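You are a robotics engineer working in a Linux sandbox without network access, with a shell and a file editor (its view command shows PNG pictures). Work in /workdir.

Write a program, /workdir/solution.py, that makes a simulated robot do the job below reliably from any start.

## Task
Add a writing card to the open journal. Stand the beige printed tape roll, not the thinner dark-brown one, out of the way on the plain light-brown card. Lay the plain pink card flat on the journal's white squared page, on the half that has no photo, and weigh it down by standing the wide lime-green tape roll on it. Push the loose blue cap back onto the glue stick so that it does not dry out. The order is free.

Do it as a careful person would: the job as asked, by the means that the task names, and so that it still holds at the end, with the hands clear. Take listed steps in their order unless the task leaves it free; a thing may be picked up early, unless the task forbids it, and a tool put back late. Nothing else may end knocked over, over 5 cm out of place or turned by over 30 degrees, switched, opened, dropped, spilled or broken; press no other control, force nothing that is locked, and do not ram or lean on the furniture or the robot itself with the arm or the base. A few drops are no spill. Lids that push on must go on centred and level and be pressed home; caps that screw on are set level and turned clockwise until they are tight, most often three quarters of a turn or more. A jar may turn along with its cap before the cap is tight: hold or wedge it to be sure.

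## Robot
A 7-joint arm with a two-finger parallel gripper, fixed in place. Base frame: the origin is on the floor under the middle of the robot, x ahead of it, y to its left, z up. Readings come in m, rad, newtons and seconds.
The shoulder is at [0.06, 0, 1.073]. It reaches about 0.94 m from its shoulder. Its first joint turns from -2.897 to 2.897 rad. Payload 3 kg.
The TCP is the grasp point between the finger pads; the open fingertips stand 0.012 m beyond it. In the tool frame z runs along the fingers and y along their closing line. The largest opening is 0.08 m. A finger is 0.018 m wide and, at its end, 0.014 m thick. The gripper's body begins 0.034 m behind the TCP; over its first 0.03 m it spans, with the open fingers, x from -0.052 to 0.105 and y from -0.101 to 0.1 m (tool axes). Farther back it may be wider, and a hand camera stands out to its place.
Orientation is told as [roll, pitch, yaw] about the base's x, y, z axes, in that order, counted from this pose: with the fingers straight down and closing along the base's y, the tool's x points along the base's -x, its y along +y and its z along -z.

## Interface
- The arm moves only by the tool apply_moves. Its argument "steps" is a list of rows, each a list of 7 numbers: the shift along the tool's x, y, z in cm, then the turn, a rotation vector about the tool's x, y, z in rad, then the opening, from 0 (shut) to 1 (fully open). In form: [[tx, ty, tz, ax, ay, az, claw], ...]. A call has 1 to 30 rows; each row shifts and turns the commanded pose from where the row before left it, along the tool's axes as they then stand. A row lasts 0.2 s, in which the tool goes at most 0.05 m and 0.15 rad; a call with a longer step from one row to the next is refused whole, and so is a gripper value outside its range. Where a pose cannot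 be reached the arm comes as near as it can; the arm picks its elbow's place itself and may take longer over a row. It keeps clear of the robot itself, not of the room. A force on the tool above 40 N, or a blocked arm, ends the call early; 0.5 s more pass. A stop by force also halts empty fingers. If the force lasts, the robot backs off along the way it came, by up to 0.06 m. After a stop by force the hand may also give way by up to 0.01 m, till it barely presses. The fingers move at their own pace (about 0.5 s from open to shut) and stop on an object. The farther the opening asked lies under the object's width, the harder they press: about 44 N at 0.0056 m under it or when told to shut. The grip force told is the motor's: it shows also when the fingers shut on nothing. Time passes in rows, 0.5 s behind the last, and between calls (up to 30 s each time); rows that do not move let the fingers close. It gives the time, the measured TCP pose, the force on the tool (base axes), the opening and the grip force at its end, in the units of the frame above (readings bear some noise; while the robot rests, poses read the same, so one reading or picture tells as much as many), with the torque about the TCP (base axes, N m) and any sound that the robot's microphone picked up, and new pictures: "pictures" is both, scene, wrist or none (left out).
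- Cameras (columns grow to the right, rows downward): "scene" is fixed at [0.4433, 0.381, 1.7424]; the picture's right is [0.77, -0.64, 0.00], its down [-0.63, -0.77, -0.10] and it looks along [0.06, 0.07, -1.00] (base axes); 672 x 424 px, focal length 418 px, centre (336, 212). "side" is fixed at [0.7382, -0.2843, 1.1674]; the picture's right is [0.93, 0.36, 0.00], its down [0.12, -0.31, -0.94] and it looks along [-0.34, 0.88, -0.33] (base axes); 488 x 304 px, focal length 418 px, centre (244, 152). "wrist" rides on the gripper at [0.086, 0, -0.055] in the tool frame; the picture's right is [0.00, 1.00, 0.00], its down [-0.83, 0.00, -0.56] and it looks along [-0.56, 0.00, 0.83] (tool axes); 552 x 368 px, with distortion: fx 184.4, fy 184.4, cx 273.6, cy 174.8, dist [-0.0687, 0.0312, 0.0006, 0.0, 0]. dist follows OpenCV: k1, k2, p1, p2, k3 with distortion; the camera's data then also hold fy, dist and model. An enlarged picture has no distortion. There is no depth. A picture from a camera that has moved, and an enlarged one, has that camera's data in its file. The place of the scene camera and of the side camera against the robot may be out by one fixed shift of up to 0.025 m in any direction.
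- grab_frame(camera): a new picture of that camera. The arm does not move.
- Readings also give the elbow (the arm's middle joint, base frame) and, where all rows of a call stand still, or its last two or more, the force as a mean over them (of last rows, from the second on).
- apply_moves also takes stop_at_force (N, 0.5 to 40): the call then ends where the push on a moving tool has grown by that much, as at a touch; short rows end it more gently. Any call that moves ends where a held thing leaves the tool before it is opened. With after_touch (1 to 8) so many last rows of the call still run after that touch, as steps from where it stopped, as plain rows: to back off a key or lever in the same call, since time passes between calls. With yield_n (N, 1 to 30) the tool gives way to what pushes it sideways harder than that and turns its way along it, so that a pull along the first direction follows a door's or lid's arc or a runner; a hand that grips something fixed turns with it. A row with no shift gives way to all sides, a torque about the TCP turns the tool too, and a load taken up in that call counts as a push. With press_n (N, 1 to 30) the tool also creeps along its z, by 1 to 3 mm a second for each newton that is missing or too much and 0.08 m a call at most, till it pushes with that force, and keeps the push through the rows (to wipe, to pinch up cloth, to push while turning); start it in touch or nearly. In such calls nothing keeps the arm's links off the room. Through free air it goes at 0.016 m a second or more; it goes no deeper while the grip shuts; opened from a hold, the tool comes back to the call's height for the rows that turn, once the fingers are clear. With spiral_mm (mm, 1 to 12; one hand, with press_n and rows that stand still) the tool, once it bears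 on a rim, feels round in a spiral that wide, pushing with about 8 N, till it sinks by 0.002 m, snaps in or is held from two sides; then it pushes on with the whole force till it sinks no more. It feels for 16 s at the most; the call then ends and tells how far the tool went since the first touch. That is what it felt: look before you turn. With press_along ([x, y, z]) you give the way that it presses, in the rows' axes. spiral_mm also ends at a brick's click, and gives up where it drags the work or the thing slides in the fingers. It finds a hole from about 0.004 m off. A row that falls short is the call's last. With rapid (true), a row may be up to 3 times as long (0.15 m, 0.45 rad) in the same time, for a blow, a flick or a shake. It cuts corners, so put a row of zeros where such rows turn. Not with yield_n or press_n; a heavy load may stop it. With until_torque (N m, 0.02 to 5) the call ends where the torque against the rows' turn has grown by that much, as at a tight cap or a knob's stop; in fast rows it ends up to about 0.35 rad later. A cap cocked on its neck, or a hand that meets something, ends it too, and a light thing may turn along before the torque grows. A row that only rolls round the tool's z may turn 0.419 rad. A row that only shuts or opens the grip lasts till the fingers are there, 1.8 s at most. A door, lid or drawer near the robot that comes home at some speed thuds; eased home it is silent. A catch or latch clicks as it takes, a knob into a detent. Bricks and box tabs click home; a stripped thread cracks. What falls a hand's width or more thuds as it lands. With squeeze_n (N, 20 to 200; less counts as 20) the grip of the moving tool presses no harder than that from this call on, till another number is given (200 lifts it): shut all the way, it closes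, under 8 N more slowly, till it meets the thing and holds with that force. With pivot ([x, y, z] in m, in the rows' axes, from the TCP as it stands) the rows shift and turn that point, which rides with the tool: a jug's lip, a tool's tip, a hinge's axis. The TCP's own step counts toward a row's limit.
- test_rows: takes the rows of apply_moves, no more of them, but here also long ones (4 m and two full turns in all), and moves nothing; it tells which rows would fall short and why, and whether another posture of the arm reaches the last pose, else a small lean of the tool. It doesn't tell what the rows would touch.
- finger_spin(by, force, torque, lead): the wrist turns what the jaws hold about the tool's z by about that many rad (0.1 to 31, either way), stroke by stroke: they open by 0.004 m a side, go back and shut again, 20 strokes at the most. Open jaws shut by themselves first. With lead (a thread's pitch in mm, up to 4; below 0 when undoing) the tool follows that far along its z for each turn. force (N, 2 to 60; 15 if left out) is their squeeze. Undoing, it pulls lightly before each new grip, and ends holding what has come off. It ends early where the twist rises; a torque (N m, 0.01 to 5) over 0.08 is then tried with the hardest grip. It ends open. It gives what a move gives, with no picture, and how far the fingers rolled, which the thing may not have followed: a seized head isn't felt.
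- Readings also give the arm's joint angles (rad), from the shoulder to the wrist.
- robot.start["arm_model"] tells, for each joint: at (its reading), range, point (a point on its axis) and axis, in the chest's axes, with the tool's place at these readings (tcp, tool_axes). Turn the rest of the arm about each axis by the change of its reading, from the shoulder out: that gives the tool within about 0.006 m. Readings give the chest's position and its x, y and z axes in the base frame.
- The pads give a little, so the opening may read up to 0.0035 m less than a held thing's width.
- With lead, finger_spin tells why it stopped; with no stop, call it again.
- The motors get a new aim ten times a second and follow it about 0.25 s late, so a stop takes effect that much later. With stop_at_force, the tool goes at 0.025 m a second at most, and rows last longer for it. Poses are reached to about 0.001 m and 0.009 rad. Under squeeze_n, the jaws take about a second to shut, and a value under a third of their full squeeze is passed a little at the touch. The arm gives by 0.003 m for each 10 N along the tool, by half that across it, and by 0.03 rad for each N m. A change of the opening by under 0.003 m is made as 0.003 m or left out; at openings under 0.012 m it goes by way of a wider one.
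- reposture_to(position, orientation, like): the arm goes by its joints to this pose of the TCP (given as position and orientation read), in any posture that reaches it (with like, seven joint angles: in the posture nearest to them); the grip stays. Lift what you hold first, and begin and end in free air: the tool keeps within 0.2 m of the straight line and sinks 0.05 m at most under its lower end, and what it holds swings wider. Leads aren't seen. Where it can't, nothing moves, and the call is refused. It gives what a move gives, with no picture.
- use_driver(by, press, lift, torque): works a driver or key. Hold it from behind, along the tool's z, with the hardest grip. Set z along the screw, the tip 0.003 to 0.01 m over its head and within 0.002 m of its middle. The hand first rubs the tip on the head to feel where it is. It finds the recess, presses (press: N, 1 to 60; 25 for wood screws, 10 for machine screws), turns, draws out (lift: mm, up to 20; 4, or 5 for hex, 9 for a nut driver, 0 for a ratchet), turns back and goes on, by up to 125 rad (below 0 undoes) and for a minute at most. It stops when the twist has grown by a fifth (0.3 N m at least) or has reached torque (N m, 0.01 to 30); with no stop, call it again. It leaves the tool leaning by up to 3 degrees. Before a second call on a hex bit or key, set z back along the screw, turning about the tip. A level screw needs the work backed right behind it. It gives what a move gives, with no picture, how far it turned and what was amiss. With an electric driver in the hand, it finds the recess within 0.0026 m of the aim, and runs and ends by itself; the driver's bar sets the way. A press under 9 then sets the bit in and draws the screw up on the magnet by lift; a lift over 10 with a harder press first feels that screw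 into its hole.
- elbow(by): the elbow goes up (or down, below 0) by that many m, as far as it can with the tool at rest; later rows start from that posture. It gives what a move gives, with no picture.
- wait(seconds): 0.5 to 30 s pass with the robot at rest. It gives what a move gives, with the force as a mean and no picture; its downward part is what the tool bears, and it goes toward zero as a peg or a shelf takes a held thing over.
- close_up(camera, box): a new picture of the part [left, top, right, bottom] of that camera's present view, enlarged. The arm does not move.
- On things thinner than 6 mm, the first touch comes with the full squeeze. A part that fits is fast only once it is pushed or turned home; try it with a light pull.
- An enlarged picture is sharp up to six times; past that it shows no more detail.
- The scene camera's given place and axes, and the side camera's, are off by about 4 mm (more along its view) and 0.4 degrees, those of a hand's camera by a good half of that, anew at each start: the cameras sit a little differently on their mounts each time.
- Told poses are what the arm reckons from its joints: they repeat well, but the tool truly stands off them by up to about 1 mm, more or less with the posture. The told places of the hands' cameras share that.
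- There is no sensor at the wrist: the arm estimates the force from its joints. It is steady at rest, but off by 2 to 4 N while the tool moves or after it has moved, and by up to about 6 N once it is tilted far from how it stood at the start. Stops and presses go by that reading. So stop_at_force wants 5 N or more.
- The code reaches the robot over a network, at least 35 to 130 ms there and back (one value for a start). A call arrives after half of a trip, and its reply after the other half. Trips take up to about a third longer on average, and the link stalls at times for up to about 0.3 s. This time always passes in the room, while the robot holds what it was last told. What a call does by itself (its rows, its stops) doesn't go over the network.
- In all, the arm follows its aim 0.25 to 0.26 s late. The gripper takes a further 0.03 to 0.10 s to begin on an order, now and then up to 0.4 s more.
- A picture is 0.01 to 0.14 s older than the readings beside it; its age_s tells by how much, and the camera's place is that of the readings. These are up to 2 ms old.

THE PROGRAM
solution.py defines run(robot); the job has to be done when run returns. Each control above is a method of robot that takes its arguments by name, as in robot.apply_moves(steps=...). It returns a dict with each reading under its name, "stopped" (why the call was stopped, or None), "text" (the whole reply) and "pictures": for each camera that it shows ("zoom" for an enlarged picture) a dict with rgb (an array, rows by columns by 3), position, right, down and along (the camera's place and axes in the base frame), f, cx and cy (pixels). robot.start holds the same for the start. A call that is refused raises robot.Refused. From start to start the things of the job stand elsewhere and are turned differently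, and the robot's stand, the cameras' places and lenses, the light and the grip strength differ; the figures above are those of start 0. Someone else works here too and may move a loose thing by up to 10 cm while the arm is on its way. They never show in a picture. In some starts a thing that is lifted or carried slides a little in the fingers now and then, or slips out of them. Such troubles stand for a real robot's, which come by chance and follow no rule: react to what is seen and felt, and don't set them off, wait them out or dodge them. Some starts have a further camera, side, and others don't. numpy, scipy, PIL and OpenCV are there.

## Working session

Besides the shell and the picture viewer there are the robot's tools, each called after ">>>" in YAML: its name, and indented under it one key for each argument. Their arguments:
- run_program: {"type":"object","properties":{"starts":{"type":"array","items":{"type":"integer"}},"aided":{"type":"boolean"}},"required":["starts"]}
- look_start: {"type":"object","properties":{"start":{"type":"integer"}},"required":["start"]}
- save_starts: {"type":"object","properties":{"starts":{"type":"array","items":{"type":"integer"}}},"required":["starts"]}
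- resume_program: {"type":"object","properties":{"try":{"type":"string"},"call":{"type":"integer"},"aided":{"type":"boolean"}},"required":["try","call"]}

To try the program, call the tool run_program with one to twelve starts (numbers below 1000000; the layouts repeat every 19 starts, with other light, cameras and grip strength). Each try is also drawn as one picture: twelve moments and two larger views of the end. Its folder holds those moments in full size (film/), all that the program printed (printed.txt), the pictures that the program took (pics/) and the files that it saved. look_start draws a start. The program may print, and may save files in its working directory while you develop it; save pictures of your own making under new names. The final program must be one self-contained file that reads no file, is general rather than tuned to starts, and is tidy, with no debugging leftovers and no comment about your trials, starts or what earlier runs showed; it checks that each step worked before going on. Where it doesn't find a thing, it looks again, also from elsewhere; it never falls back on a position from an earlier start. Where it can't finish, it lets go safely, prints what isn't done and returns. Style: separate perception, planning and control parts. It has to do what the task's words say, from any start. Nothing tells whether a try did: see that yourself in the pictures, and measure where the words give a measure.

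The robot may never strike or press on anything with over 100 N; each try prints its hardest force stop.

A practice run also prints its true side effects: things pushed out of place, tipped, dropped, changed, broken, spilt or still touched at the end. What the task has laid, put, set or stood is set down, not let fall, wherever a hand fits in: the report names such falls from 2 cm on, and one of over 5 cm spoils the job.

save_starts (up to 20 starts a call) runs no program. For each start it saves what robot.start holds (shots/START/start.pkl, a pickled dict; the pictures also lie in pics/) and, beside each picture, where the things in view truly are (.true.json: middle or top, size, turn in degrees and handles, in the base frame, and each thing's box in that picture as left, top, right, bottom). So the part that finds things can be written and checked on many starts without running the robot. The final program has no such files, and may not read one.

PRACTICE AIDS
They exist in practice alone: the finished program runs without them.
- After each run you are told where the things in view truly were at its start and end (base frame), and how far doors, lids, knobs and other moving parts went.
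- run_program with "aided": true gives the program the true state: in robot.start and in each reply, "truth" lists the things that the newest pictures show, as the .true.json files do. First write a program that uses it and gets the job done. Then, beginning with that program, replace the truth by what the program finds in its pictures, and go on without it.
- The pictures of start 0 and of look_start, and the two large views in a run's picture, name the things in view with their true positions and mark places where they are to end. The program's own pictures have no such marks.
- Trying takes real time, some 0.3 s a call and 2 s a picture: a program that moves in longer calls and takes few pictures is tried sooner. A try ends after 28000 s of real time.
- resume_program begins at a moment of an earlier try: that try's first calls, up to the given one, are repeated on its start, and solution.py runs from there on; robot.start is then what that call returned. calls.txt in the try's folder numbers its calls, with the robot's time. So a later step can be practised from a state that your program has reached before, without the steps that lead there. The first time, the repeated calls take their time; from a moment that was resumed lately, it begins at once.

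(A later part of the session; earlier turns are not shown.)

>>> run_program:
  starts: [209,210,211,212,213,214,215,216,217,218,203,219]
  aided: true

```text
start 209: the program ran to its end; ended at 234 s after 175 calls; force stops 0; side effects: none; picture: runs/027_start209/film.png
truly, at the start (base frame, m): vintage label tape roll middle [0.449, 0.684, 0.767], turned -25.0 degrees; kraft journalling card middle [0.346, 0.486, 0.75], turned 51.0 degrees; pink journalling card middle [0.413, 0.318, 0.75], turned -154.0 degrees; squared page lower half top [0.471, 0.699, 0.754], turned 2.0 degrees; wide lime tape roll middle [0.209, 0.731, 0.766], turned 157.0 degrees; glue stick middle [0.759, 0.343, 0.79], turned 45.0 degrees; pen cap middle [0.16, 0.549, 0.756], turned 2.0 degrees; black journal pen middle [0.106, 0.547, 0.755], turned 2.0 degrees; meadow sticker photo middle [0.077, 0.616, 0.751], turned 0.0 degrees
truly, at the end (base frame, m): vintage label tape roll middle [0.345, 0.487, 0.763], turned -26.0 degrees; kraft journalling card middle [0.346, 0.486, 0.75], turned 51.0 degrees; pink journalling card middle [0.469, 0.7, 0.755], turned -180.0 degrees; squared page lower half top [0.471, 0.699, 0.754], turned 2.0 degrees; wide lime tape roll middle [0.468, 0.7, 0.771], turned 138.0 degrees; glue stick middle [0.76, 0.343, 0.79], turned 44.0 degrees; glue cap middle [0.76, 0.343, 0.829], turned -15.0 degrees; double-sided tape roll middle [0.838, 0.588, 0.754], turned -93.0 degrees; small kraft tape roll middle [0.723, 0.66, 0.756], turned -78.0 degrees; playground photo middle [0.808, 0.661, 0.751], its own corners [[0.78, 0.599, 0.751], [0.856, 0.613, 0.751], [0.835, 0.723, 0.751], [0.76, 0.709, 0.751]], 100% lying open; botanical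 book page middle [0.828, 0.658, 0.75], its own corners [[0.79, 0.57, 0.75], [0.908, 0.605, 0.75], [0.866, 0.747, 0.75], [0.748, 0.712, 0.75]], 100% lying open; navy tape roll middle [0.794, 0.715, 0.757], turned 16.0 degrees; bead page marker middle [0.537, 0.643, 0.755], turned to 0.4 degrees (shut -100.0, open 100.0); poem page middle [0.906, 0.685, 0.751], its own corners [[0.795, 0.633, 0.751], [0.935, 0.566, 0.75], [1.015, 0.737, 0.763], [0.878, 0.805, 0.75]], 100% lying open; black tape roll middle [0.717, 0.719, 0.756], turned -125.0 degrees; bead page marker middle [0.521, 0.642, 0.755], turned to 0.4 degrees (shut -100.0, open 100.0)
truly, parts that move: bead page marker turns from -100 (shut) to 100 (open) degrees: 0.4 at the start, 0.4 to 0.4 on the way, 0.4 at the end; squared page turns from 0 (shut) to 180 (open) degrees: 180 at the start, 180 to 180 on the way, 180 at the end; journal front cover turns from 0 (shut) to 180 (open) degrees: 180 at the start, 180 to 180 on the way, 180 at the end; checked page turns from 0 (shut) to 180 (open) degrees: -0 at the start, -0 to -0 on the way, -0 at the end; tea-stained page turns from 0 (shut) to 180 (open) degrees: -0 at the start, -0 to -0 on the way, -0 at the end; blue page turns from 0 (shut) to 180 (open) degrees: -0 at the start, -0 to -0 on the way, -0 at the end; bead page marker turns from -100 (shut) to 100 (open) degrees: 0.4 at the start, 0.4 to 0.4 on the way, 0.4 at the end; bead page marker turns from -100 (shut) to 100 (open) degrees: 0.4 at the start, 0.4 to 0.4 on the way, 0.4 at the end
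All done.
card [0.6 2. ] -2 lime [0.7 0.8] beige [1.1 1.6] |

start 210: the program ran to its end; ended at 580 s after 446 calls; force stops 0; side effects: glue stick/cap tipped; picture: runs/027_start210/film.png
truly, at the start (base frame, m): vintage label tape roll middle [0.451, 0.713, 0.767], turned -31.0 degrees; kraft journalling card middle [0.327, 0.509, 0.75], turned -103.0 degrees; pink journalling card middle [0.363, 0.333, 0.75], turned -77.0 degrees; squared page lower half top [0.471, 0.699, 0.754], turned 2.0 degrees; wide lime tape roll middle [0.209, 0.731, 0.766], turned 157.0 degrees; glue stick middle [0.757, 0.387, 0.79], turned 154.0 degrees; pen cap middle [0.16, 0.549, 0.756], turned 2.0 degrees; black journal pen middle [0.106, 0.547, 0.755], turned 2.0 degrees
truly, at the end (base frame, m): vintage label tape roll middle [0.328, 0.51, 0.763], turned -173.0 degrees; kraft journalling card middle [0.327, 0.509, 0.75], turned -103.0 degrees; pink journalling card middle [0.469, 0.7, 0.755], turned 0.0 degrees; squared page lower half top [0.471, 0.7, 0.754], turned 2.0 degrees; wide lime tape roll middle [0.469, 0.698, 0.771], turned 138.0 degrees; glue stick middle [0.757, 0.387, 0.79], turned 154.0 degrees; bead page marker middle [0.521, 0.642, 0.755], turned to 0.4 degrees (shut -100.0, open 100.0); squared page middle [0.471, 0.756, 0.754], turned to 180.0 degrees (shut 0.0, open 180.0); journal front cover middle [0.47, 0.756, 0.752], turned to 180.0 degrees (shut 0.0, open 180.0); bead page marker middle [0.537, 0.644, 0.755], turned to 0.4 degrees (shut -100.0, open 100.0); bedroom photo middle [0.467, 0.801, 0.755], turned 0.0 degrees; checked page middle [0.567, 0.759, 0.757], turned to -0.0 degrees (shut 0.0, open 180.0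); tea-stained page middle [0.57, 0.759, 0.756], turned to -0.0 degrees (shut 0.0, open 180.0); blue page middle [0.571, 0.759, 0.755], turned to -0.0 degrees (shut 0.0, open 180.0); journal middle [0.574, 0.759, 0.752], turned 2.0 degrees; lake photo middle [0.569, 0.8, 0.757], turned -1.0 degrees
truly, parts that move: bead page marker turns from -100 (shut) to 100 (open) degrees: 0.4 at the start, 0.4 to 0.4 on the way, 0.4 at the end; bead page marker turns from -100 (shut) to 100 (open) degrees: 0.4 at the start, 0.4 to 0.4 on the way, 0.4 at the end; squared page turns from 0 (shut) to 180 (open) degrees: 180 at the start, 180 to 180 on the way, 180 at the end; journal front cover turns from 0 (shut) to 180 (open) degrees: 180 at the start, 180 to 180 on the way, 180 at the end; checked page turns from 0 (shut) to 180 (open) degrees: -0 at the start, -0 to -0 on the way, -0 at the end; tea-stained page turns from 0 (shut) to 180 (open) degrees: -0 at the start, -0 to -0 on the way, -0 at the end; blue page turns from 0 (shut) to 180 (open) degrees: -0 at the start, -0 to -0 on the way, -0 at the end; wallet flap turns from 179 (shut) to 0 (open) degrees: -0 at the start, -0 to -0 on the way, -0 at the end
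Not done: push the cap onto the glue stick
card [-0.6  1. ] -2 lime [-1.8  0.7] beige [1.2 0.4] | #207 the cap catches on the stick's tip; #209 it slipped out of the fingers; #227 the cap has moved; #236 the cap has moved; #270 the cap does not come to rest over the glue s; #293 it slipped out of the fingers;

start 211: the program ran to its end; ended at 246 s after 176 calls; force stops 0; side effects: none; picture: runs/027_start211/film.png
truly, at the start (base frame, m): vintage label tape roll middle [0.649, -0.458, 0.767], turned 104.0 degrees; kraft journalling card middle [0.313, -0.299, 0.75], turned 146.0 degrees; pink journalling card middle [0.264, -0.472, 0.75], turned 47.0 degrees; squared page lower half top [0.649, -0.471, 0.754], turned -88.0 degrees; wide lime tape roll middle [0.681, -0.209, 0.766], turned 67.0 degrees; glue stick middle [0.209, -0.78, 0.79], turned 90.0 degrees
truly, at the end (base frame, m): vintage label tape roll middle [0.312, -0.3, 0.763], turned 92.0 degrees; kraft journalling card middle [0.313, -0.299, 0.75], turned 146.0 degrees; pink journalling card middle [0.65, -0.469, 0.755], turned 90.0 degrees; squared page lower half top [0.649, -0.471, 0.754], turned -88.0 degrees; wide lime tape roll middle [0.65, -0.47, 0.771], turned 48.0 degrees; glue stick middle [0.209, -0.779, 0.79], turned 91.0 degrees; glue cap middle [0.209, -0.779, 0.829], turned -108.0 degrees; double-sided tape roll middle [0.538, -0.838, 0.754], turned 177.0 degrees; small kraft tape roll middle [0.61, -0.723, 0.756], turned -168.0 degrees; playground photo middle [0.611, -0.808, 0.751], its own corners [[0.549, -0.781, 0.751], [0.563, -0.856, 0.751], [0.673, -0.835, 0.751], [0.659, -0.76, 0.751]], 100% lying open; botanical book page middle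 [0.608, -0.828, 0.75], its own corners [[0.52, -0.79, 0.75], [0.555, -0.908, 0.75], [0.697, -0.866, 0.75], [0.662, -0.748, 0.75]], 100% lying open
truly, parts that move: squared page turns from 0 (shut) to 180 (open) degrees: 180 at the start, 180 to 180 on the way, 180 at the end; journal front cover turns from 0 (shut) to 180 (open) degrees: 180 at the start, 180 to 180 on the way, 180 at the end; checked page turns from 0 (shut) to 180 (open) degrees: -0 at the start, -0 to -0 on the way, -0 at the end; tea-stained page turns from 0 (shut) to 180 (open) degrees: -0 at the start, -0 to -0 on the way, -0 at the end; blue page turns from 0 (shut) to 180 (open) degrees: -0 at the start, -0 to -0 on the way, -0 at the end; wallet flap turns from 179 (shut) to 0 (open) degrees: -0 at the start, -0 to -0 on the way, -0 at the end; bead page marker turns from -100 (shut) to 100 (open) degrees: 0.4 at the start, 0.4 to 0.4 on the way, 0.4 at the end; bead page marker turns from -100 (shut) to 100 (open) degrees: 0.4 at the start, 0.4 to 0.4 on the way, 0.4 at the end
All done.
card [1.2 2.3] -2 lime [-0.  -1.5] beige [-0.8 -0.5] |

start 212: the program ran to its end; ended at 497 s after 414 calls; force stops 0; side effects: none; picture: runs/027_start212/film.png
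truly, at the start (base frame, m): vintage label tape roll middle [0.631, 0.505, 0.767], turned -54.0 degrees; kraft journalling card middle [0.302, 0.394, 0.75], turned 59.0 degrees; pink journalling card middle [0.405, 0.268, 0.75], turned 140.0 degrees; squared page lower half top [0.65, 0.48, 0.754], turned -43.0 degrees; wide lime tape roll middle [0.487, 0.687, 0.766], turned 112.0 degrees; glue stick middle [0.774, -0.097, 0.79], turned 30.0 degrees; glue cap middle [0.636, 0.198, 0.764], turned -45.0 degrees; pen cap middle [0.324, 0.594, 0.756], turned -43.0 degrees
truly, at the end (base frame, m): vintage label tape roll middle [0.302, 0.393, 0.763], turned -37.0 degrees; kraft journalling card middle [0.302, 0.394, 0.75], turned 59.0 degrees; pink journalling card middle [0.649, 0.482, 0.755], turned 135.0 degrees; squared page lower half top [0.65, 0.48, 0.754], turned -43.0 degrees; wide lime tape roll middle [0.649, 0.481, 0.771], turned 94.0 degrees; glue stick middle [0.774, -0.097, 0.79], turned 30.0 degrees; squared page middle [0.69, 0.519, 0.754], turned to 180.0 degrees (shut 0.0, open 180.0); journal front cover middle [0.689, 0.52, 0.752], turned to 180.0 degrees (shut 0.0, open 180.0); bead page marker middle [0.645, 0.404, 0.755], turned to 0.4 degrees (shut -100.0, open 100.0); bead page marker middle [0.658, 0.393, 0.755], turned to 0.4 degrees (shut -100.0, open 100.0); bedroom photo middle [0.719, 0.555, 0.755], turned -45.0 degrees; checked page middle [0.761, 0.453, 0.757], turned to -0.0 degrees (shut 0.0, open 180.0); tea-stained page middle [0.762, 0.452, 0.756], turned to -0.0 degrees (shut 0.0, open 180.0); blue page middle [0.764, 0.451, 0.755], turned to -0.0 degrees (shut 0.0, open 180.0); journal middle [0.765, 0.449, 0.752], turned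 -43.0 degrees; lake photo middle [0.791, 0.482, 0.757], turned -46.0 degrees
truly, parts that move: squared page turns from 0 (shut) to 180 (open) degrees: 180 at the start, 180 to 180 on the way, 180 at the end; journal front cover turns from 0 (shut) to 180 (open) degrees: 180 at the start, 180 to 180 on the way, 180 at the end; checked page turns from 0 (shut) to 180 (open) degrees: -0 at the start, -0 to -0 on the way, -0 at the end; tea-stained page turns from 0 (shut) to 180 (open) degrees: -0 at the start, -0 to -0 on the way, -0 at the end; blue page turns from 0 (shut) to 180 (open) degrees: -0 at the start, -0 to -0 on the way, -0 at the end; wallet flap turns from 179 (shut) to 0 (open) degrees: -0 at the start, -0 to -0 on the way, -0 at the end; bead page marker turns from -100 (shut) to 100 (open) degrees: 0.4 at the start, 0.4 to 0.4 on the way, 0.4 at the end; bead page marker turns from -100 (shut) to 100 (open) degrees: 0.4 at the start, 0.4 to 0.4 on the way, 0.4 at the end
Not done: push the cap onto the glue stick
card [1.  2.6] -2 lime [-1.  -0.6] beige [-0.5 -1. ] | #31 the glue stick is nowhere to be seen; #180 the glue stick is nowhere to be seen; #194 the glue stick is nowhere to be seen; #208 the glue stick is nowhere to be seen; #222 the glue stick is nowhere to be seen; #236 the glue stick is nowhere to be seen;

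start 213: the program ran to its end; ended at 262 s after 192 calls; force stops 0; side effects: none; picture: runs/027_start213/film.png
truly, at the start (base frame, m): vintage label tape roll middle [0.485, 0.699, 0.767], turned 112.0 degrees; kraft journalling card middle [0.322, 0.464, 0.75], turned 156.0 degrees; pink journalling card middle [0.44, 0.406, 0.75], turned 154.0 degrees; squared page lower half top [0.471, 0.699, 0.754], turned 2.0 degrees; wide lime tape roll middle [0.209, 0.731, 0.766], turned 157.0 degrees; glue stick middle [0.726, 0.291, 0.79], turned -9.0 degrees
truly, at the end (base frame, m): vintage label tape roll middle [0.323, 0.466, 0.763], turned -44.0 degrees; kraft journalling card middle [0.322, 0.464, 0.75], turned 156.0 degrees; pink journalling card middle [0.47, 0.7, 0.755], turned -180.0 degrees; squared page lower half top [0.471, 0.699, 0.754], turned 2.0 degrees; wide lime tape roll middle [0.471, 0.698, 0.771], turned 138.0 degrees; glue stick middle [0.726, 0.292, 0.79], turned -10.0 degrees; glue cap middle [0.726, 0.292, 0.829], turned -17.0 degrees; double-sided tape roll middle [0.838, 0.588, 0.754], turned -93.0 degrees; small kraft tape roll middle [0.723, 0.66, 0.756], turned -78.0 degrees; playground photo middle [0.808, 0.661, 0.751], its own corners [[0.78, 0.599, 0.751], [0.856, 0.613, 0.751], [0.835, 0.723, 0.751], [0.76, 0.709, 0.751]], 100% lying open; botanical book page middle [0.828, 0.658, 0.75], its own corners [[0.79, 0.57, 0.75], [0.908, 0.605, 0.75], [0.866, 0.747, 0.75], [0.748, 0.712, 0.75]], 100% lying open; bead page marker middle [0.537, 0.643, 0.755], turned to 0.4 degrees (shut -100.0, open 100.0); bead page marker middle [0.521, 0.642, 0.755], turned to 0.4 degrees (shut -100.0, open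 100.0)
truly, parts that move: bead page marker turns from -100 (shut) to 100 (open) degrees: 0.4 at the start, 0.4 to 0.4 on the way, 0.4 at the end; bead page marker turns from -100 (shut) to 100 (open) degrees: 0.4 at the start, 0.4 to 0.4 on the way, 0.4 at the end; squared page turns from 0 (shut) to 180 (open) degrees: 180 at the start, 180 to 180 on the way, 180 at the end; journal front cover turns from 0 (shut) to 180 (open) degrees: 180 at the start, 180 to 180 on the way, 180 at the end; checked page turns from 0 (shut) to 180 (open) degrees: -0 at the start, -0 to -0 on the way, -0 at the end; tea-stained page turns from 0 (shut) to 180 (open) degrees: -0 at the start, -0 to -0 on the way, -0 at the end; blue page turns from 0 (shut) to 180 (open) degrees: -0 at the start, -0 to -0 on the way, -0 at the end; wallet flap turns from 179 (shut) to 0 (open) degrees: -0 at the start, -0 to -0 on the way, -0 at the end
All done.
card [-0.  1.] -2 lime [-1.7 -0.8] beige [ 1.8 -1.5] |

start 214: the program ran to its end; ended at 254 s after 187 calls; force stops 0; side effects: none; picture: runs/027_start214/film.png
truly, at the start (base frame, m): vintage label tape roll middle [0.412, 0.708, 0.767], turned -35.0 degrees; kraft journalling card middle [0.241, 0.489, 0.75], turned -21.0 degrees; pink journalling card middle [0.383, 0.389, 0.75], turned 48.0 degrees; squared page lower half top [0.421, 0.699, 0.754], turned 2.0 degrees; wide lime tape roll middle [0.159, 0.731, 0.766], turned 157.0 degrees; glue stick middle [0.632, 0.278, 0.79], turned -156.0 degrees; glue cap middle [0.61, 0.49, 0.764], turned 0.0 degrees; bead page marker middle [0.471, 0.642, 0.755], turned to 0.4 degrees (shut -100.0, open 100.0); bead page marker middle [0.487, 0.643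, 0.755], turned to 0.4 degrees (shut -100.0, open 100.0)
truly, at the end (base frame, m): vintage label tape roll middle [0.241, 0.491, 0.763], turned 26.0 degrees; kraft journalling card middle [0.241, 0.489, 0.75], turned -21.0 degrees; pink journalling card middle [0.42, 0.7, 0.755], turned 0.0 degrees; squared page lower half top [0.421, 0.699, 0.754], turned 2.0 degrees; wide lime tape roll middle [0.419, 0.699, 0.771], turned 137.0 degrees; glue stick middle [0.633, 0.279, 0.79], turned -156.0 degrees; glue cap middle [0.633, 0.279, 0.829], turned -17.0 degrees; double-sided tape roll middle [0.788, 0.588, 0.754], turned -93.0 degrees; small kraft tape roll middle [0.673, 0.66, 0.756], turned -78.0 degrees; bead page marker middle [0.487, 0.643, 0.755], turned to 0.4 degrees (shut -100.0, open 100.0); bead page marker middle [0.471, 0.642, 0.755], turned to 0.4 degrees (shut -100.0, open 100.0); playground photo middle [0.758, 0.661, 0.751], its own corners [[0.73, 0.599, 0.751], [0.806, 0.613, 0.751], [0.785, 0.723, 0.751], [0.71, 0.709, 0.751]], 100% lying open; botanical book page middle [0.778, 0.658, 0.75], its own corners [[0.74, 0.57, 0.75], [0.858, 0.605, 0.75], [0.816, 0.747, 0.75], [0.698, 0.712, 0.75]], 100% lying open
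truly, parts that move: bead page marker turns from -100 (shut) to 100 (open) degrees: 0.4 at the start, 0.4 to 0.4 on the way, 0.4 at the end; bead page marker turns from -100 (shut) to 100 (open) degrees: 0.4 at the start, 0.4 to 0.4 on the way, 0.4 at the end; squared page turns from 0 (shut) to 180 (open) degrees: 180 at the start, 180 to 180 on the way, 180 at the end; journal front cover turns from 0 (shut) to 180 (open) degrees: 180 at the start, 180 to 180 on the way, 180 at the end; checked page turns from 0 (shut) to 180 (open) degrees: -0 at the start, -0 to -0 on the way, -0 at the end; tea-stained page turns from 0 (shut) to 180 (open) degrees: -0 at the start, -0 to -0 on the way, -0 at the end; blue page turns from 0 (shut) to 180 (open) degrees: -0 at the start, -0 to -0 on the way, -0 at the end; wallet flap turns from 179 (shut) to 0 (open) degrees: -0 at the start, -0 to -0 on the way, -0 at the end
All done.
card [0.4 1. ] -2 lime [-0.5  0.7] beige [1.3 0. ] | #37 the beige roll has moved;

start 215: the program ran to its end; ended at 261 s after 197 calls; force stops 0; side effects: none; picture: runs/027_start215/film.png
truly, at the start (base frame, m): vintage label tape roll middle [0.671, -0.399, 0.767], turned -7.0 degrees; kraft journalling card middle [0.431, -0.242, 0.75], turned 106.0 degrees; pink journalling card middle [0.32, -0.307, 0.75], turned 177.0 degrees; squared page lower half top [0.649, -0.421, 0.754], turned -88.0 degrees; wide lime tape roll middle [0.681, -0.159, 0.766], turned 67.0 degrees; glue stick middle [0.296, -0.636, 0.79], turned -10.0 degrees; black journal pen middle [0.497, -0.056, 0.755], turned -88.0 degrees; pen cap middle [0.499, -0.11, 0.756], turned -88.0 degrees; meadow sticker photo middle [0.566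, -0.027, 0.751], turned -90.0 degrees; beach sticker photo middle [0.566, 0.057, 0.751], turned -90.0 degrees; floral washi strip middle [0.642, -0.03, 0.751], turned -89.0 degrees; sticker liner board middle [0.63, 0.015, 0.751], turned -90.0 degrees; vintage washi strip middle [0.642, 0.06, 0.751], turned -88.0 degrees; star washi strip middle [0.678, -0.03, 0.751], turned -91.0 degrees; navy washi strip middle [0.678, 0.06, 0.751], turned -90.0 degrees; word sticker middle [0.724, -0.04, 0.751], turned -90.0 degrees
truly, at the end (base frame, m): vintage label tape roll middle [0.431, -0.243, 0.763], turned -7.0 degrees; kraft journalling card middle [0.431, -0.242, 0.75], turned 106.0 degrees; pink journalling card middle [0.65, -0.419, 0.755], turned 91.0 degrees; squared page lower half top [0.649, -0.421, 0.754], turned -88.0 degrees; wide lime tape roll middle [0.649, -0.421, 0.771], turned 46.0 degrees; glue stick middle [0.295, -0.634, 0.79], turned -10.0 degrees; glue cap middle [0.295, -0.634, 0.829], turned -88.0 degrees; double-sided tape roll middle [0.538, -0.788, 0.754], turned 177.0 degrees; small kraft tape roll middle [0.61, -0.673, 0.756], turned -168.0 degrees; bead page marker middle [0.593, -0.487, 0.755], turned to 0.4 degrees (shut -100.0, open 100.0); bead page marker middle [0.592, -0.471, 0.755], turned to 0.4 degrees (shut -100.0, open 100.0); playground photo middle [0.611, -0.758, 0.751], its own corners [[0.549, -0.73, 0.751], [0.563, -0.806, 0.751], [0.673, -0.785, 0.751], [0.659, -0.71, 0.751]], 100% lying open; botanical book page middle [0.608, -0.778, 0.75], its own corners [[0.52, -0.74, 0.75], [0.555, -0.858, 0.75], [0.697, -0.816, 0.75], [0.662, -0.698, 0.75]], 100% lying open; black tape roll middle [0.669, -0.667, 0.756], turned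 145.0 degrees; navy tape roll middle [0.665, -0.744, 0.757], turned -74.0 degrees; poem page middle [0.635, -0.856, 0.751], its own corners [[0.583, -0.745, 0.751], [0.516, -0.885, 0.75], [0.687, -0.965, 0.763], [0.755, -0.828, 0.75]], 100% lying open
truly, parts that move: bead page marker turns from -100 (shut) to 100 (open) degrees: 0.4 at the start, 0.4 to 0.4 on the way, 0.4 at the end; bead page marker turns from -100 (shut) to 100 (open) degrees: 0.4 at the start, 0.4 to 0.4 on the way, 0.4 at the end; squared page turns from 0 (shut) to 180 (open) degrees: 180 at the start, 180 to 180 on the way, 180 at the end; journal front cover turns from 0 (shut) to 180 (open) degrees: 180 at the start, 180 to 180 on the way, 180 at the end; checked page turns from 0 (shut) to 180 (open) degrees: -0 at the start, -0 to -0 on the way, -0 at the end; tea-stained page turns from 0 (shut) to 180 (open) degrees: -0 at the start, -0 to -0 on the way, -0 at the end; blue page turns from 0 (shut) to 180 (open) degrees: -0 at the start, -0 to -0 on the way, -0 at the end; wallet flap turns from 179 (shut) to 0 (open) degrees: -0 at the start, -0 to -0 on the way, -0 at the end
All done.
card [0.2 2.2] -1 lime [-0.4 -1.3] beige [-0.1 -0.2] |

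start 216: the program ran to its end; ended at 1320 s after 1006 calls; force stops 0; side effects: none; picture: runs/027_start216/film.png
truly, at the start (base frame, m): vintage label tape roll middle [0.667, -0.455, 0.767], turned -166.0 degrees; kraft journalling card middle [0.362, -0.337, 0.75], turned -72.0 degrees; pink journalling card middle [0.342, -0.545, 0.75], turned -39.0 degrees; squared page lower half top [0.649, -0.471, 0.754], turned -88.0 degrees; wide lime tape roll middle [0.681, -0.209, 0.766], turned 67.0 degrees; glue stick middle [0.243, -0.613, 0.79], turned -158.0 degrees
truly, at the end (base frame, m): vintage label tape roll middle [0.363, -0.337, 0.763], turned -178.0 degrees; kraft journalling card middle [0.362, -0.337, 0.75], turned -72.0 degrees; pink journalling card middle [0.65, -0.468, 0.754], turned -90.0 degrees; squared page lower half top [0.649, -0.471, 0.755], turned -88.0 degrees; wide lime tape roll middle [0.649, -0.468, 0.771], turned 48.0 degrees; glue stick middle [0.243, -0.615, 0.79], turned -157.0 degrees; glue cap middle [0.243, -0.615, 0.829], turned -102.0 degrees; bead page marker middle [0.593, -0.538, 0.755], turned to 0.4 degrees (shut -100.0, open 100.0); bead page marker middle [0.592, -0.521, 0.755], turned to 0.4 degrees (shut -100.0, open 100.0); double-sided tape roll middle [0.538, -0.838, 0.754], turned 177.0 degrees; small kraft tape roll middle [0.61, -0.723, 0.756], turned -168.0 degrees; playground photo middle [0.611, -0.808, 0.751], its own corners [[0.549, -0.781, 0.751], [0.563, -0.856, 0.751], [0.673, -0.835, 0.751], [0.659, -0.76, 0.751]], 100% lying open
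truly, parts that move: bead page marker turns from -100 (shut) to 100 (open) degrees: 0.4 at the start, 0.4 to 0.4 on the way, 0.4 at the end; checked page turns from 0 (shut) to 180 (open) degrees: -0 at the start, -0 to -0 on the way, -0 at the end; tea-stained page turns from 0 (shut) to 180 (open) degrees: -0 at the start, -0 to -0 on the way, -0 at the end; blue page turns from 0 (shut) to 180 (open) degrees: -0 at the start, -0 to -0 on the way, -0 at the end; squared page turns from 0 (shut) to 180 (open) degrees: 180 at the start, 179.1 to 180 on the way, 179.1 at the end; journal front cover turns from 0 (shut) to 180 (open) degrees: 180 at the start, 180 to 180 on the way, 180 at the end; bead page marker turns from -100 (shut) to 100 (open) degrees: 0.4 at the start, 0.4 to 0.4 on the way, 0.4 at the end; bead page marker turns from -100 (shut) to 100 (open) degrees: 0.4 at the start, 0.4 to 0.4 on the way, 0.4 at the end
Not done: lay the pink card on the free half of the page
Not done: stand the lime tape roll on the pink card
#191 the pink card is nowhere to be seen; #229 the pink card is nowhere to be seen; #266 the pink card is nowhere to be seen; #312 the pink card is nowhere to be seen; #358 the pink card is nowhere to be seen; #421 the pink card is nowhere to be seen;

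start 217: the program ran to its end; ended at 348 s after 247 calls; force stops 0; side effects: none; picture: runs/027_start217/film.png
truly, at the start (base frame, m): vintage label tape roll middle [0.645, -0.479, 0.767], turned -175.0 degrees; kraft journalling card middle [0.431, -0.295, 0.75], turned -37.0 degrees; pink journalling card middle [0.348, -0.492, 0.75], turned 73.0 degrees; squared page lower half top [0.649, -0.471, 0.754], turned -88.0 degrees; wide lime tape roll middle [0.681, -0.209, 0.766], turned 67.0 degrees; glue stick middle [0.253, -0.621, 0.79], turned -94.0 degrees
truly, at the end (base frame, m): vintage label tape roll middle [0.431, -0.294, 0.763], turned -175.0 degrees; kraft journalling card middle [0.431, -0.295, 0.75], turned -37.0 degrees; pink journalling card middle [0.651, -0.47, 0.755], turned 90.0 degrees; squared page lower half top [0.651, -0.471, 0.754], turned -88.0 degrees; wide lime tape roll middle [0.65, -0.469, 0.771], turned 48.0 degrees; glue stick middle [0.253, -0.621, 0.79], turned -94.0 degrees; glue cap middle [0.253, -0.621, 0.829], turned -102.0 degrees; bead page marker middle [0.594, -0.538, 0.755], turned to 0.4 degrees (shut -100.0, open 100.0); bead page marker middle [0.593, -0.521, 0.755], turned to 0.4 degrees (shut -100.0, open 100.0); double-sided tape roll middle [0.538, -0.838, 0.754], turned 177.0 degrees; small kraft tape roll middle [0.61, -0.723, 0.756], turned -168.0 degrees; playground photo middle [0.611, -0.808, 0.751], its own corners [[0.549, -0.781, 0.751], [0.563, -0.856, 0.751], [0.673, -0.835, 0.751], [0.659, -0.76, 0.751]], 100% lying open; botanical book page middle [0.608, -0.828, 0.75], its own corners [[0.52, -0.79, 0.75], [0.555, -0.908, 0.75], [0.697, -0.866, 0.75],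 [0.662, -0.748, 0.75]], 100% lying open; black tape roll middle [0.669, -0.717, 0.756], turned 145.0 degrees
truly, parts that move: bead page marker turns from -100 (shut) to 100 (open) degrees: 0.4 at the start, 0.4 to 0.4 on the way, 0.4 at the end; bead page marker turns from -100 (shut) to 100 (open) degrees: 0.4 at the start, 0.4 to 0.4 on the way, 0.4 at the end; squared page turns from 0 (shut) to 180 (open) degrees: 180 at the start, 180 to 180 on the way, 180 at the end; journal front cover turns from 0 (shut) to 180 (open) degrees: 180 at the start, 180 to 180 on the way, 180 at the end; checked page turns from 0 (shut) to 180 (open) degrees: -0 at the start, -0 to -0 on the way, -0 at the end; tea-stained page turns from 0 (shut) to 180 (open) degrees: -0 at the start, -0 to -0 on the way, -0 at the end; blue page turns from 0 (shut) to 180 (open) degrees: -0 at the start, -0 to -0 on the way, -0 at the end; wallet flap turns from 179 (shut) to 0 (open) degrees: -0 at the start, -0 to -0 on the way, -0 at the end
All done.
card [0.9 2. ] -2 lime [-0.8  0.2] beige [0.5 1. ] | #108 it slipped out of the fingers;

start 218: the program ran to its end; ended at 1084 s after 577 calls; force stops 0; side effects: none; picture: runs/027_start218/film.png
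truly, at the start (base frame, m): vintage label tape roll middle [0.597, 0.552, 0.767], turned 152.0 degrees; kraft journalling card middle [0.228, 0.458, 0.75], turned -107.0 degrees; pink journalling card middle [0.327, 0.315, 0.75], turned 86.0 degrees; squared page lower half top [0.58, 0.551, 0.754], turned -43.0 degrees; wide lime tape roll middle [0.417, 0.758, 0.766], turned 112.0 degrees; glue stick middle [0.637, -0.063, 0.79], turned -111.0 degrees; glue cap middle [0.566, 0.269, 0.764], turned -45.0 degrees; small kraft tape roll middle [0.731, 0.345, 0.756], turned -123.0 degrees; double-sided tape roll middle [0.761, 0.212, 0.754], turned -138.0 degrees
truly, at the end (base frame, m): vintage label tape roll middle [0.228, 0.458, 0.763], turned 176.0 degrees; kraft journalling card middle [0.228, 0.458, 0.75], turned -107.0 degrees; pink journalling card middle [0.58, 0.552, 0.755], turned 135.0 degrees; squared page lower half top [0.58, 0.551, 0.754], turned -43.0 degrees; wide lime tape roll middle [0.435, 0.744, 0.769], turned 75.0 degrees; glue stick middle [0.638, -0.062, 0.79], turned -111.0 degrees; glue cap middle [0.638, -0.062, 0.829], turned -79.0 degrees; double-sided tape roll middle [0.761, 0.212, 0.754], turned -138.0 degrees; botanical book page middle [0.803, 0.269, 0.75], its own corners [[0.714, 0.233, 0.75], [0.822, 0.175, 0.75], [0.893, 0.305, 0.75], [0.785, 0.364, 0.75]], 100% lying open; playground photo middle [0.791, 0.286, 0.751], its own corners [[0.728, 0.261, 0.751], [0.791, 0.218, 0.751], [0.854, 0.31, 0.751], [0.791, 0.353, 0.751]], 100% lying open; poem page middle [0.878, 0.233, 0.751], its own corners [[0.762, 0.275, 0.751], [0.814, 0.128, 0.75], [0.991, 0.192, 0.763], [0.942, 0.338, 0.75]], 100% lying open; small kraft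 tape roll middle [0.731, 0.345, 0.756], turned -123.0 degrees
truly, parts that move: squared page turns from 0 (shut) to 180 (open) degrees: 180 at the start, 180 to 180 on the way, 180 at the end; journal front cover turns from 0 (shut) to 180 (open) degrees: 180 at the start, 180 to 180 on the way, 180 at the end; checked page turns from 0 (shut) to 180 (open) degrees: -0 at the start, -0 to -0 on the way, -0 at the end; tea-stained page turns from 0 (shut) to 180 (open) degrees: -0 at the start, -0 to -0 on the way, -0 at the end; blue page turns from 0 (shut) to 180 (open) degrees: -0 at the start, -0 to -0 on the way, -0 at the end; bead page marker turns from -100 (shut) to 100 (open) degrees: 0.4 at the start, 0.4 to 0.4 on the way, 0.4 at the end; bead page marker turns from -100 (shut) to 100 (open) degrees: 0.4 at the start, 0.4 to 0.4 on the way, 0.4 at the end; wallet flap turns from 179 (shut) to 0 (open) degrees: -0 at the start, -0 to -0 on the way, -0 at the end
Not done: stand the lime tape roll on the pink card
card [0.8 0. ] -2 lime [ 43.5 239.4] beige [-0.8 -0.3] | #166 the pink card has moved; #194 the pink card has moved; #222 the pink card has moved; #250 the pink card has moved; #275 it slipped out of the fingers; #333 the pink card has moved;

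start 203: the program ran to its end; ended at 244 s after 185 calls; force stops 0; side effects: none; picture: runs/027_start203/film.png
truly, at the start (base frame, m): vintage label tape roll middle [0.689, -0.349, 0.767], turned 79.0 degrees; kraft journalling card middle [0.44, -0.197, 0.75], turned 116.0 degrees; pink journalling card middle [0.314, -0.337, 0.75], turned 58.0 degrees; squared page lower half top [0.699, -0.371, 0.754], turned -88.0 degrees; wide lime tape roll middle [0.731, -0.109, 0.766], turned 67.0 degrees; glue stick middle [0.404, -0.423, 0.79], turned 107.0 degrees
truly, at the end (base frame, m): vintage label tape roll middle [0.44, -0.196, 0.763], turned 81.0 degrees; kraft journalling card middle [0.44, -0.197, 0.75], turned 116.0 degrees; pink journalling card middle [0.7, -0.371, 0.755], turned 90.0 degrees; squared page lower half top [0.699, -0.371, 0.754], turned -88.0 degrees; wide lime tape roll middle [0.699, -0.371, 0.771], turned 46.0 degrees; glue stick middle [0.403, -0.422, 0.79], turned 108.0 degrees; glue cap middle [0.403, -0.422, 0.829], turned -89.0 degrees; bead page marker middle [0.642, -0.421, 0.755], turned to 0.4 degrees (shut -100.0, open 100.0); bead page marker middle [0.643, -0.438, 0.755], turned to 0.4 degrees (shut -100.0, open 100.0); small kraft tape roll middle [0.66, -0.623, 0.756], turned -168.0 degrees; squared page middle [0.755, -0.371, 0.754], turned to 180.0 degrees (shut 0.0, open 180.0); journal front cover middle [0.755, -0.37, 0.752], turned to 180.0 degrees (shut 0.0, open 180.0); checked page middle [0.758, -0.468, 0.757], turned to -0.0 degrees (shut 0.0, open 180.0); tea-stained page middle [0.758, -0.47, 0.756], turned to -0.0 degrees (shut 0.0, open 180.0); blue page middle [0.758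, -0.472, 0.755], turned to -0.0 degrees (shut 0.0, open 180.0); journal middle [0.759, -0.474, 0.752], turned -88.0 degrees
truly, parts that move: bead page marker turns from -100 (shut) to 100 (open) degrees: 0.4 at the start, 0.4 to 0.4 on the way, 0.4 at the end; bead page marker turns from -100 (shut) to 100 (open) degrees: 0.4 at the start, 0.4 to 0.4 on the way, 0.4 at the end; squared page turns from 0 (shut) to 180 (open) degrees: 180 at the start, 180 to 180 on the way, 180 at the end; journal front cover turns from 0 (shut) to 180 (open) degrees: 180 at the start, 180 to 180 on the way, 180 at the end; checked page turns from 0 (shut) to 180 (open) degrees: -0 at the start, -0 to -0 on the way, -0 at the end; tea-stained page turns from 0 (shut) to 180 (open) degrees: -0 at the start, -0 to -0 on the way, -0 at the end; blue page turns from 0 (shut) to 180 (open) degrees: -0 at the start, -0 to -0 on the way, -0 at the end; wallet flap turns from 179 (shut) to 0 (open) degrees: -0 at the start, -0 to -0 on the way, -0 at the end
All done.
card [-0.2  0.7] -2 lime [-0.9  0.1] beige [-0.3  1.1] |

start 219: the program ran to its end; ended at 266 s after 213 calls; force stops 0; side effects: none; picture: runs/027_start219/film.png
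truly, at the start (base frame, m): vintage label tape roll middle [0.48, 0.678, 0.767], turned -7.0 degrees; kraft journalling card middle [0.286, 0.458, 0.75], turned 129.0 degrees; pink journalling card middle [0.415, 0.345, 0.75], turned -33.0 degrees; squared page lower half top [0.471, 0.699, 0.754], turned 2.0 degrees; wide lime tape roll middle [0.209, 0.731, 0.766], turned 157.0 degrees; glue stick middle [0.579, 0.323, 0.79], turned -175.0 degrees; black journal pen middle [0.106, 0.547, 0.755], turned 2.0 degrees; pen cap middle [0.16, 0.549, 0.756], turned 2.0 degrees; meadow sticker photo middle [0.077, 0.616, 0.751], turned 0.0 degrees; beach sticker photo middle [-0.007, 0.616, 0.751], turned 0.0 degrees; floral washi strip middle [0.08, 0.692, 0.751], turned 1.0 degrees; sticker liner board middle [0.035, 0.68, 0.751], turned 0.0 degrees; star washi strip middle [0.08, 0.728, 0.751], turned -1.0 degrees; vintage washi strip middle [-0.01, 0.692, 0.751], turned 2.0 degrees; navy washi strip middle [-0.01, 0.728, 0.751], turned 0.0 degrees; word sticker middle [0.09, 0.774, 0.751], turned 0.0 degrees
truly, at the end (base frame, m): vintage label tape roll middle [0.286, 0.458, 0.763], turned -1.0 degrees; kraft journalling card middle [0.286, 0.458, 0.75], turned 129.0 degrees; pink journalling card middle [0.471, 0.699, 0.755], turned 2.0 degrees; squared page lower half top [0.471, 0.699, 0.754], turned 2.0 degrees; wide lime tape roll middle [0.469, 0.699, 0.771], turned 138.0 degrees; glue stick middle [0.579, 0.322, 0.79], turned -175.0 degrees; glue cap middle [0.579, 0.322, 0.829], turned -8.0 degrees; bead page marker middle [0.537, 0.643, 0.755], turned to 0.4 degrees (shut -100.0, open 100.0); bead page marker middle [0.521, 0.642, 0.755], turned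 to 0.4 degrees (shut -100.0, open 100.0); small kraft tape roll middle [0.723, 0.66, 0.756], turned -78.0 degrees; double-sided tape roll middle [0.838, 0.588, 0.754], turned -93.0 degrees; playground photo middle [0.808, 0.661, 0.751], its own corners [[0.78, 0.599, 0.751], [0.856, 0.613, 0.751], [0.835, 0.723, 0.751], [0.76, 0.709, 0.751]], 100% lying open; black tape roll middle [0.717, 0.719, 0.756], turned -125.0 degrees; botanical book page middle [0.828, 0.658, 0.75], its own corners [[0.79, 0.57, 0.75], [0.908, 0.605, 0.75], [0.866, 0.747, 0.75], [0.748, 0.712, 0.75]], 100% lying open
truly, parts that move: bead page marker turns from -100 (shut) to 100 (open) degrees: 0.4 at the start, 0.4 to 0.4 on the way, 0.4 at the end; bead page marker turns from -100 (shut) to 100 (open) degrees: 0.4 at the start, 0.4 to 0.4 on the way, 0.4 at the end; squared page turns from 0 (shut) to 180 (open) degrees: 180 at the start, 180 to 180 on the way, 180 at the end; journal front cover turns from 0 (shut) to 180 (open) degrees: 180 at the start, 180 to 180 on the way, 180 at the end; checked page turns from 0 (shut) to 180 (open) degrees: -0 at the start, -0 to -0 on the way, -0 at the end; tea-stained page turns from 0 (shut) to 180 (open) degrees: -0 at the start, -0 to -0 on the way, -0 at the end; blue page turns from 0 (shut) to 180 (open) degrees: -0 at the start, -0 to -0 on the way, -0 at the end; wallet flap turns from 179 (shut) to 0 (open) degrees: -0 at the start, -0 to -0 on the way, -0 at the end
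All done.
card [0.1 0.4] 0 lime [0.8 1.5] beige [-0.   0.6] |
```

```bash
cd /workdir; sed -n '/^put_card_down/,+24p' runs/027_start216/log.txt | cut -c1-150 | head -60; echo; grep -A14 '^put_card_down' runs/027_start217/log.txt | cut -c1-150 | tail -16
```

```text
put_card_down
  #115 apply 1  t 166.5 [0.207, -0.4797, 0.8443] F [0.9, 0.5, 1.1] w 0.0004 
   TRUE pink jour [0.656, -0.47, 0.817] -88.0 43
  #116 apply 15  t 170.0 [0.629, -0.4717, 0.8424] F [0.0, 0.2, 2.0] w 0.0004 
  #117 SEE page [ 0.6499 -0.4705  0.7502] 2.2 score 0.66 err [0.9 0.5]
   TRUE pink jour [0.657, -0.47, 0.79] -87.0 43
  #118 apply 7 {'stop_at_force': 6} t 172.1 [0.6291, -0.4715, 0.815] F [1.2, 1.3, 1.9] w 0.0004 
   TRUE pink jour [0.649, -0.47, 0.771] -87.0 19
  #119 apply 6  t 174.1 [0.6291, -0.4715, 0.815] F [1.0, 1.0, 1.8] w 0.08 
   TRUE pink jour [0.65, -0.468, 0.755] -90.0 0
  #120 apply 16  t 177.9 [0.6135, -0.4722, 0.787] F [1.0, 0.9, 0.7] w 0.08 
  #121 apply 3  t 179.0 [0.6126, -0.4722, 0.8259] F [0.3, 0.3, -0.1] w 0.08 
slide_card page
locate pink card
  #122 apply 2  t 180.2 [0.6126, -0.4717, 0.8969] F [1.1, 0.8, 0.4] w 0.08 
  #123 apply 11  t 182.9 [0.6474, -0.4713, 0.8995] F [-0.4, -0.4, 0.0] w 0.08 
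  #124 SEE pink card [ 0.6489 -0.468   0.7542] 0.4 score 0.99 err [-1.1  0. ]
locate pink card
  #125 apply 1  t 183.9 [0.649, -0.4681, 0.9013] F [0.3, -0.4, -0.5] w 0.08 
  #126 SEE pink card [ 0.6491 -0.4678  0.7542] 180.3 score 0.98 err [-0.9  0.2]
  #127 SEE page [ 0.6482 -0.471   0.7502] 1.9 score 0.60 err [-0.8  0. ]
locate lime roll
  #128 apply 8  t 186.4 [0.6802, -0.2092, 0.9003] F [0.2, 0.4, 1.7] w 0.08 
  #129 SEE lime roll [ 0.6804 -0.2091  0.7502] 160.5 score 0.76 err [-0.6 -0.1]
locate pink card

--
put_card_down
   TRUE pink jour [0.235, -0.503, 0.82] 90.0 43
  #166 apply 1  t 244.9 [0.2086, -0.5013, 0.8442] F [-0.3, -0.2, -1.9] w 0.0003 
   TRUE pink jour [0.662, -0.471, 0.815] 92.0 43
  #167 apply 14  t 248.3 [0.6315, -0.4701, 0.8435] F [0.2, -0.5, -4.4] w 0.0003 
  #168 SEE page [ 0.6507 -0.4697  0.7501] 2.0 score 0.61 err [1.7 1.3]
   TRUE pink jour [0.663, -0.471, 0.789] 93.0 42
  #169 apply 8 {'stop_at_force': 6} t 251.0 [0.6322, -0.4708, 0.8168] F [-1.1, 0.8, -2.9] w 0.0003 stopped in row 8: the force on the tool changed by 
  #170 apply 3 {'stop_at_force': 6} t 252.2 [0.6322, -0.4706, 0.8165] F [-2.3, 1.6, -0.2] w 0.0 
   TRUE pink jour [0.653, -0.471, 0.77] 91.0 18
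  #171 apply 6  t 254.3 [0.6321, -0.4704, 0.8143] F [-1.4, -0.5, -4.4] w 0.0798 
   TRUE pink jour [0.651, -0.47, 0.755] 90.0 0
  #172 apply 17  t 258.3 [0.6151, -0.4707, 0.7873] F [-0.2, -0.5, -1.9] w 0.0798 
  #173 apply 3  t 259.5 [0.6146, -0.4706, 0.827] F [0.6, 0.0, -2.5] w 0.0798 
slide_card page
```

```bash
cd /workdir && sed -n '/^  #129 SEE lime/,/#160 /p' runs/027_start216/log.txt | cut -c1-150 | head -60; echo; sed -n '/^pinch_card/,+26p' runs/027_start217/log.txt | cut -c1-130 | head -28
```

```text
  #129 SEE lime roll [ 0.6804 -0.2091  0.7502] 160.5 score 0.76 err [-0.6 -0.1]
locate pink card
  #130 apply 8  t 188.7 [0.6505, -0.4673, 0.8989] F [0.8, 1.3, 1.2] w 0.08 
  #131 SEE pink card [ 0.6486 -0.4682  0.7542] 180.3 score 0.99 err [-1.4 -0.2]
locate lime roll
  #132 apply 8  t 191.8 [0.6808, -0.2104, 0.8996] F [1.4, -0.4, 0.5] w 0.08 
  #133 SEE lime roll [ 0.6804 -0.2095  0.7502] 162.0 score 0.79 err [-0.6 -0.5]
plan_move lime roll
  -> [array([ 0.65, -0.33,  0.78,  0.  ,  0.  , -0.  ]), array([ 0.75, -0.67,  0.78,  0.  ,  0.  , -0.  ])]
take lime roll
  #134 apply 1  t 193.5 [0.6803, -0.209, 0.8996] F [1.2, 0.0, 0.6] w 0.08 
  #135 apply 2  t 194.4 [0.6808, -0.2102, 0.8217] F [0.4, 0.6, 0.8] w 0.08 
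  #136 SEE lime roll [ 0.6803 -0.2087  0.7502] 161.0 score 0.91 err [-0.7  0.3]
  #137 apply 12 {'stop_at_force': 6} t 197.7 [0.6801, -0.2086, 0.7757] F [0.9, 1.1, 1.1] w 0.08 
  #138 SEE lime roll [ 0.6809 -0.2081  0.7502] 161.0 score 0.91 err [-0.1  0.9]
  #139 apply 1 {'stop_at_force': 6} t 198.8 [0.6806, -0.2079, 0.7747] F [0.4, 1.1, 0.4] w 0.08 
  #140 apply 3 {'squeeze_n': 30} t 200.7 [0.6807, -0.2079, 0.7746] F [0.5, 1.3, 0.3] w 0.0552 
carry lime roll
   TRUE wide lime [0.68, -0.208, 0.797] 67.0 0
  #141 apply 3  t 201.9 [0.6803, -0.2085, 0.8053] F [1.2, 1.1, -1.1] w 0.0552 
   TRUE wide lime [0.649, -0.467, 0.796] 47.0 1
  #142 apply 8  t 204.1 [0.6486, -0.4673, 0.8042] F [1.1, 0.9, -0.3] w 0.0552 
  #143 SEE pink card [ 0.6489 -0.4677  0.7542] 180.4 score 0.99 err [-1.1  0.3]
set_down lime roll
  #144 apply 1  t 205.1 [0.6489, -0.4674, 0.8042] F [0.6, 1.5, -0.1] w 0.0552 
   TRUE wide lime [0.649, -0.467, 0.775] 47.0 1
  #145 apply 6 {'stop_at_force': 6} t 206.8 [0.6485, -0.4677, 0.784] F [0.7, 0.8, 0.9] w 0.0552 
   TRUE wide lime [0.649, -0.467, 0.771] 47.0 0
  #146 apply 17 {'stop_at_force': 6} t 209.1 [0.6482, -0.4674, 0.7796] F [0.6, 1.1, 1.9] w 0.0548 stopped in row 8: the force on the tool changed by a
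  #147 apply 13 {'stop_at_force': 6} t 210.6 [0.6484, -0.4679, 0.78] F [0.8, 0.7, 2.6] w 0.0548 stopped in row 5: the force on the tool changed by as 
  #148 apply 2  t 211.7 [0.6483, -0.4675, 0.7793] F [0.7, 0.5, 0.8] w 0.08 
  #149 apply 3  t 212.9 [0.6487, -0.4682, 0.8192] F [1.3, 0.4, 0.2] w 0.08 
locate lime roll
  #150 apply 3  t 214.2 [0.649, -0.4675, 0.9006] F [1.2, 0.8, 0.1] w 0.08 
  #151 apply 1  t 215.0 [0.6486, -0.4678, 0.8997] F [0.9, 1.1, 0.1] w 0.08 
  #152 SEE lime roll [ 0.6484 -0.4678  0.7542] 142.0 score 0.71 err [-0.6  0.2]
  #153 SEE pink card None r 0.02 []
locate pink card
  #154 apply 1  t 216.0 [0.6486, -0.4678, 0.8998] F [1.1, 0.9, 0.2] w 0.08 
  #155 SEE pink card None r 0.035 0.03
  #156 SEE pink card [ 0.6412 -0.5744  0.7542] 90.4 score 0.22 err [  -8.8 -106.4]
  #157 apply 3  t 217.5 [0.6253, -0.5582, 0.9004] F [0.6, -0.8, 0.7] w 0.08 
  #158 SEE pink card None r 0.035 0.13
  #159 SEE pink card None r 0.13 0.14
  #161 apply 18  t 222.2 [0.8889, -0.0462, 0.901] F [-0.1, 0.1, 1.1] w 0.08 
  #162 SEE pink card None r 0.035 0.06
  #163 SEE pink card None r 0.13 0.17
  #164 apply 3  t 223.7 [0.9014, -0.1206, 0.8994] F [0.1, 1.0, 1.1] w 0.08 
  #165 SEE pink card None r 0.035 0.1
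  #166 SEE pink card None r 0.13 0.16
  #167 apply 18  t 228.2 [0.4174, -0.2867, 0.9695] F [2.2, 1.5, 1.0] w 0.08 
  #169 apply 11  t 231.3 [0.6192, -0.5638, 0.8995] F [1.6, -0.3, 0.2] w 0.08 
  #170 SEE pink card None r 0.035 0.12
  #171 SEE pink card None r 0.13 0.15
  #173 apply 15  t 235.6 [0.1938, -0.4398, 0.9708] F [0.8, 0.1, -0.1] w 0.08 
  #176 apply 7  t 237.9 [0.1632, -0.6427, 0.8988] F [1.5, 0.4, 1.5] w 0.08 
  #177 SEE pink card None r 0.035 0.09
  #178 SEE pink card None r 0.13 0.09
  #179 apply 26  t 243.9 [0.5177, -0.0342, 0.9691] F [0.0, -0.2, -0.1] w 0.08 
  #181 apply 12  t 247.1 [0.8954, -0.1827, 0.9005] F [0.4, 0.7, 1.9] w 0.08 

pinch_card
  #97 apply 6  t 140.9 [0.1296, -0.502, 0.9702] F [1.4, 0.5, -0.8] w 0.04 
  #98 repos 0  t 143.6 [0.1301, -0.5017, 0.9704] F [-2.0, -3.6, -6.6] w 0.04 
  #99 apply 4  t 145.0 [0.1286, -0.5008, 0.8214] F [-0.7, -1.8, -5.3] w 0.04 
  #100 SEE pink card [ 0.2189 -0.5017  0.7501] 179.5 score 0.00 err [1.9 0.3]
  #101 apply 4  t 146.7 [0.1303, -0.5011, 0.7505] F [-0.9, -3.9, -8.0] w 0.04 
  #102 apply 13 {'stop_at_force': 6} t 149.9 [0.18, -0.5012, 0.7507] F [-2.3, -2.6, -6.8] w 0.04 
  #103 apply 3 {'squeeze_n': 40} t 151.3 [0.1799, -0.5012, 0.7507] F [-2.3, -2.4, -7.0] w 0.0003 
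   TRUE pink jour [0.217, -0.503, 0.77] 90.0 0
  #104 apply 3  t 152.6 [0.1798, -0.5016, 0.7701] F [-1.1, -2.1, -5.6] w 0.0003 
   TRUE pink jour [0.237, -0.503, 0.819] 90.0 43
  #105 apply 7  t 154.6 [0.2101, -0.5014, 0.8453] F [-1.2, -1.5, -5.6] w 0.0003 
  #106 SEE pink card None r 0.02 0.05
put_card_down
  #107 apply 1  t 155.6 [0.21, -0.5017, 0.8463] F [-1.1, -1.5, -5.4] w 0.0003 
   TRUE pink jour [0.401, -0.517, 0.75] 87.0 0
  #108 apply 14  t 157.5 [0.3806, -0.5261, 0.8451] F [-0.6, -1.0, -3.1] w 0.0 stopped in row 7: the held thing left the tool; the 
PRINT Setback: it slipped out of the fingers
recover
  #109 apply 2  t 158.7 [0.3803, -0.5259, 0.845] F [-0.9, -0.7, -3.0] w 0.04 
  #110 apply 5  t 160.3 [0.3811, -0.5256, 0.9384] F [0.4, 0.1, -3.3] w 0.04 
locate pink card
  #111 apply 13  t 163.6 [0.2191, -0.502, 0.9086] F [2.2, 1.0, -1.7] w 0.04 
  #112 apply 1  t 164.5 [0.2183, -0.5021, 0.9005] F [1.5, 0.2, -0.9] w 0.04 
  #113 SEE pink card None r 0.035 0.09
  #114 SEE pink card None r 0.13 0.09
  #116 apply 6  t 166.9 [0.3915, -0.5347, 0.8998] F [2.2, -1.1, -1.4] w 0.04 
pinch_card
```

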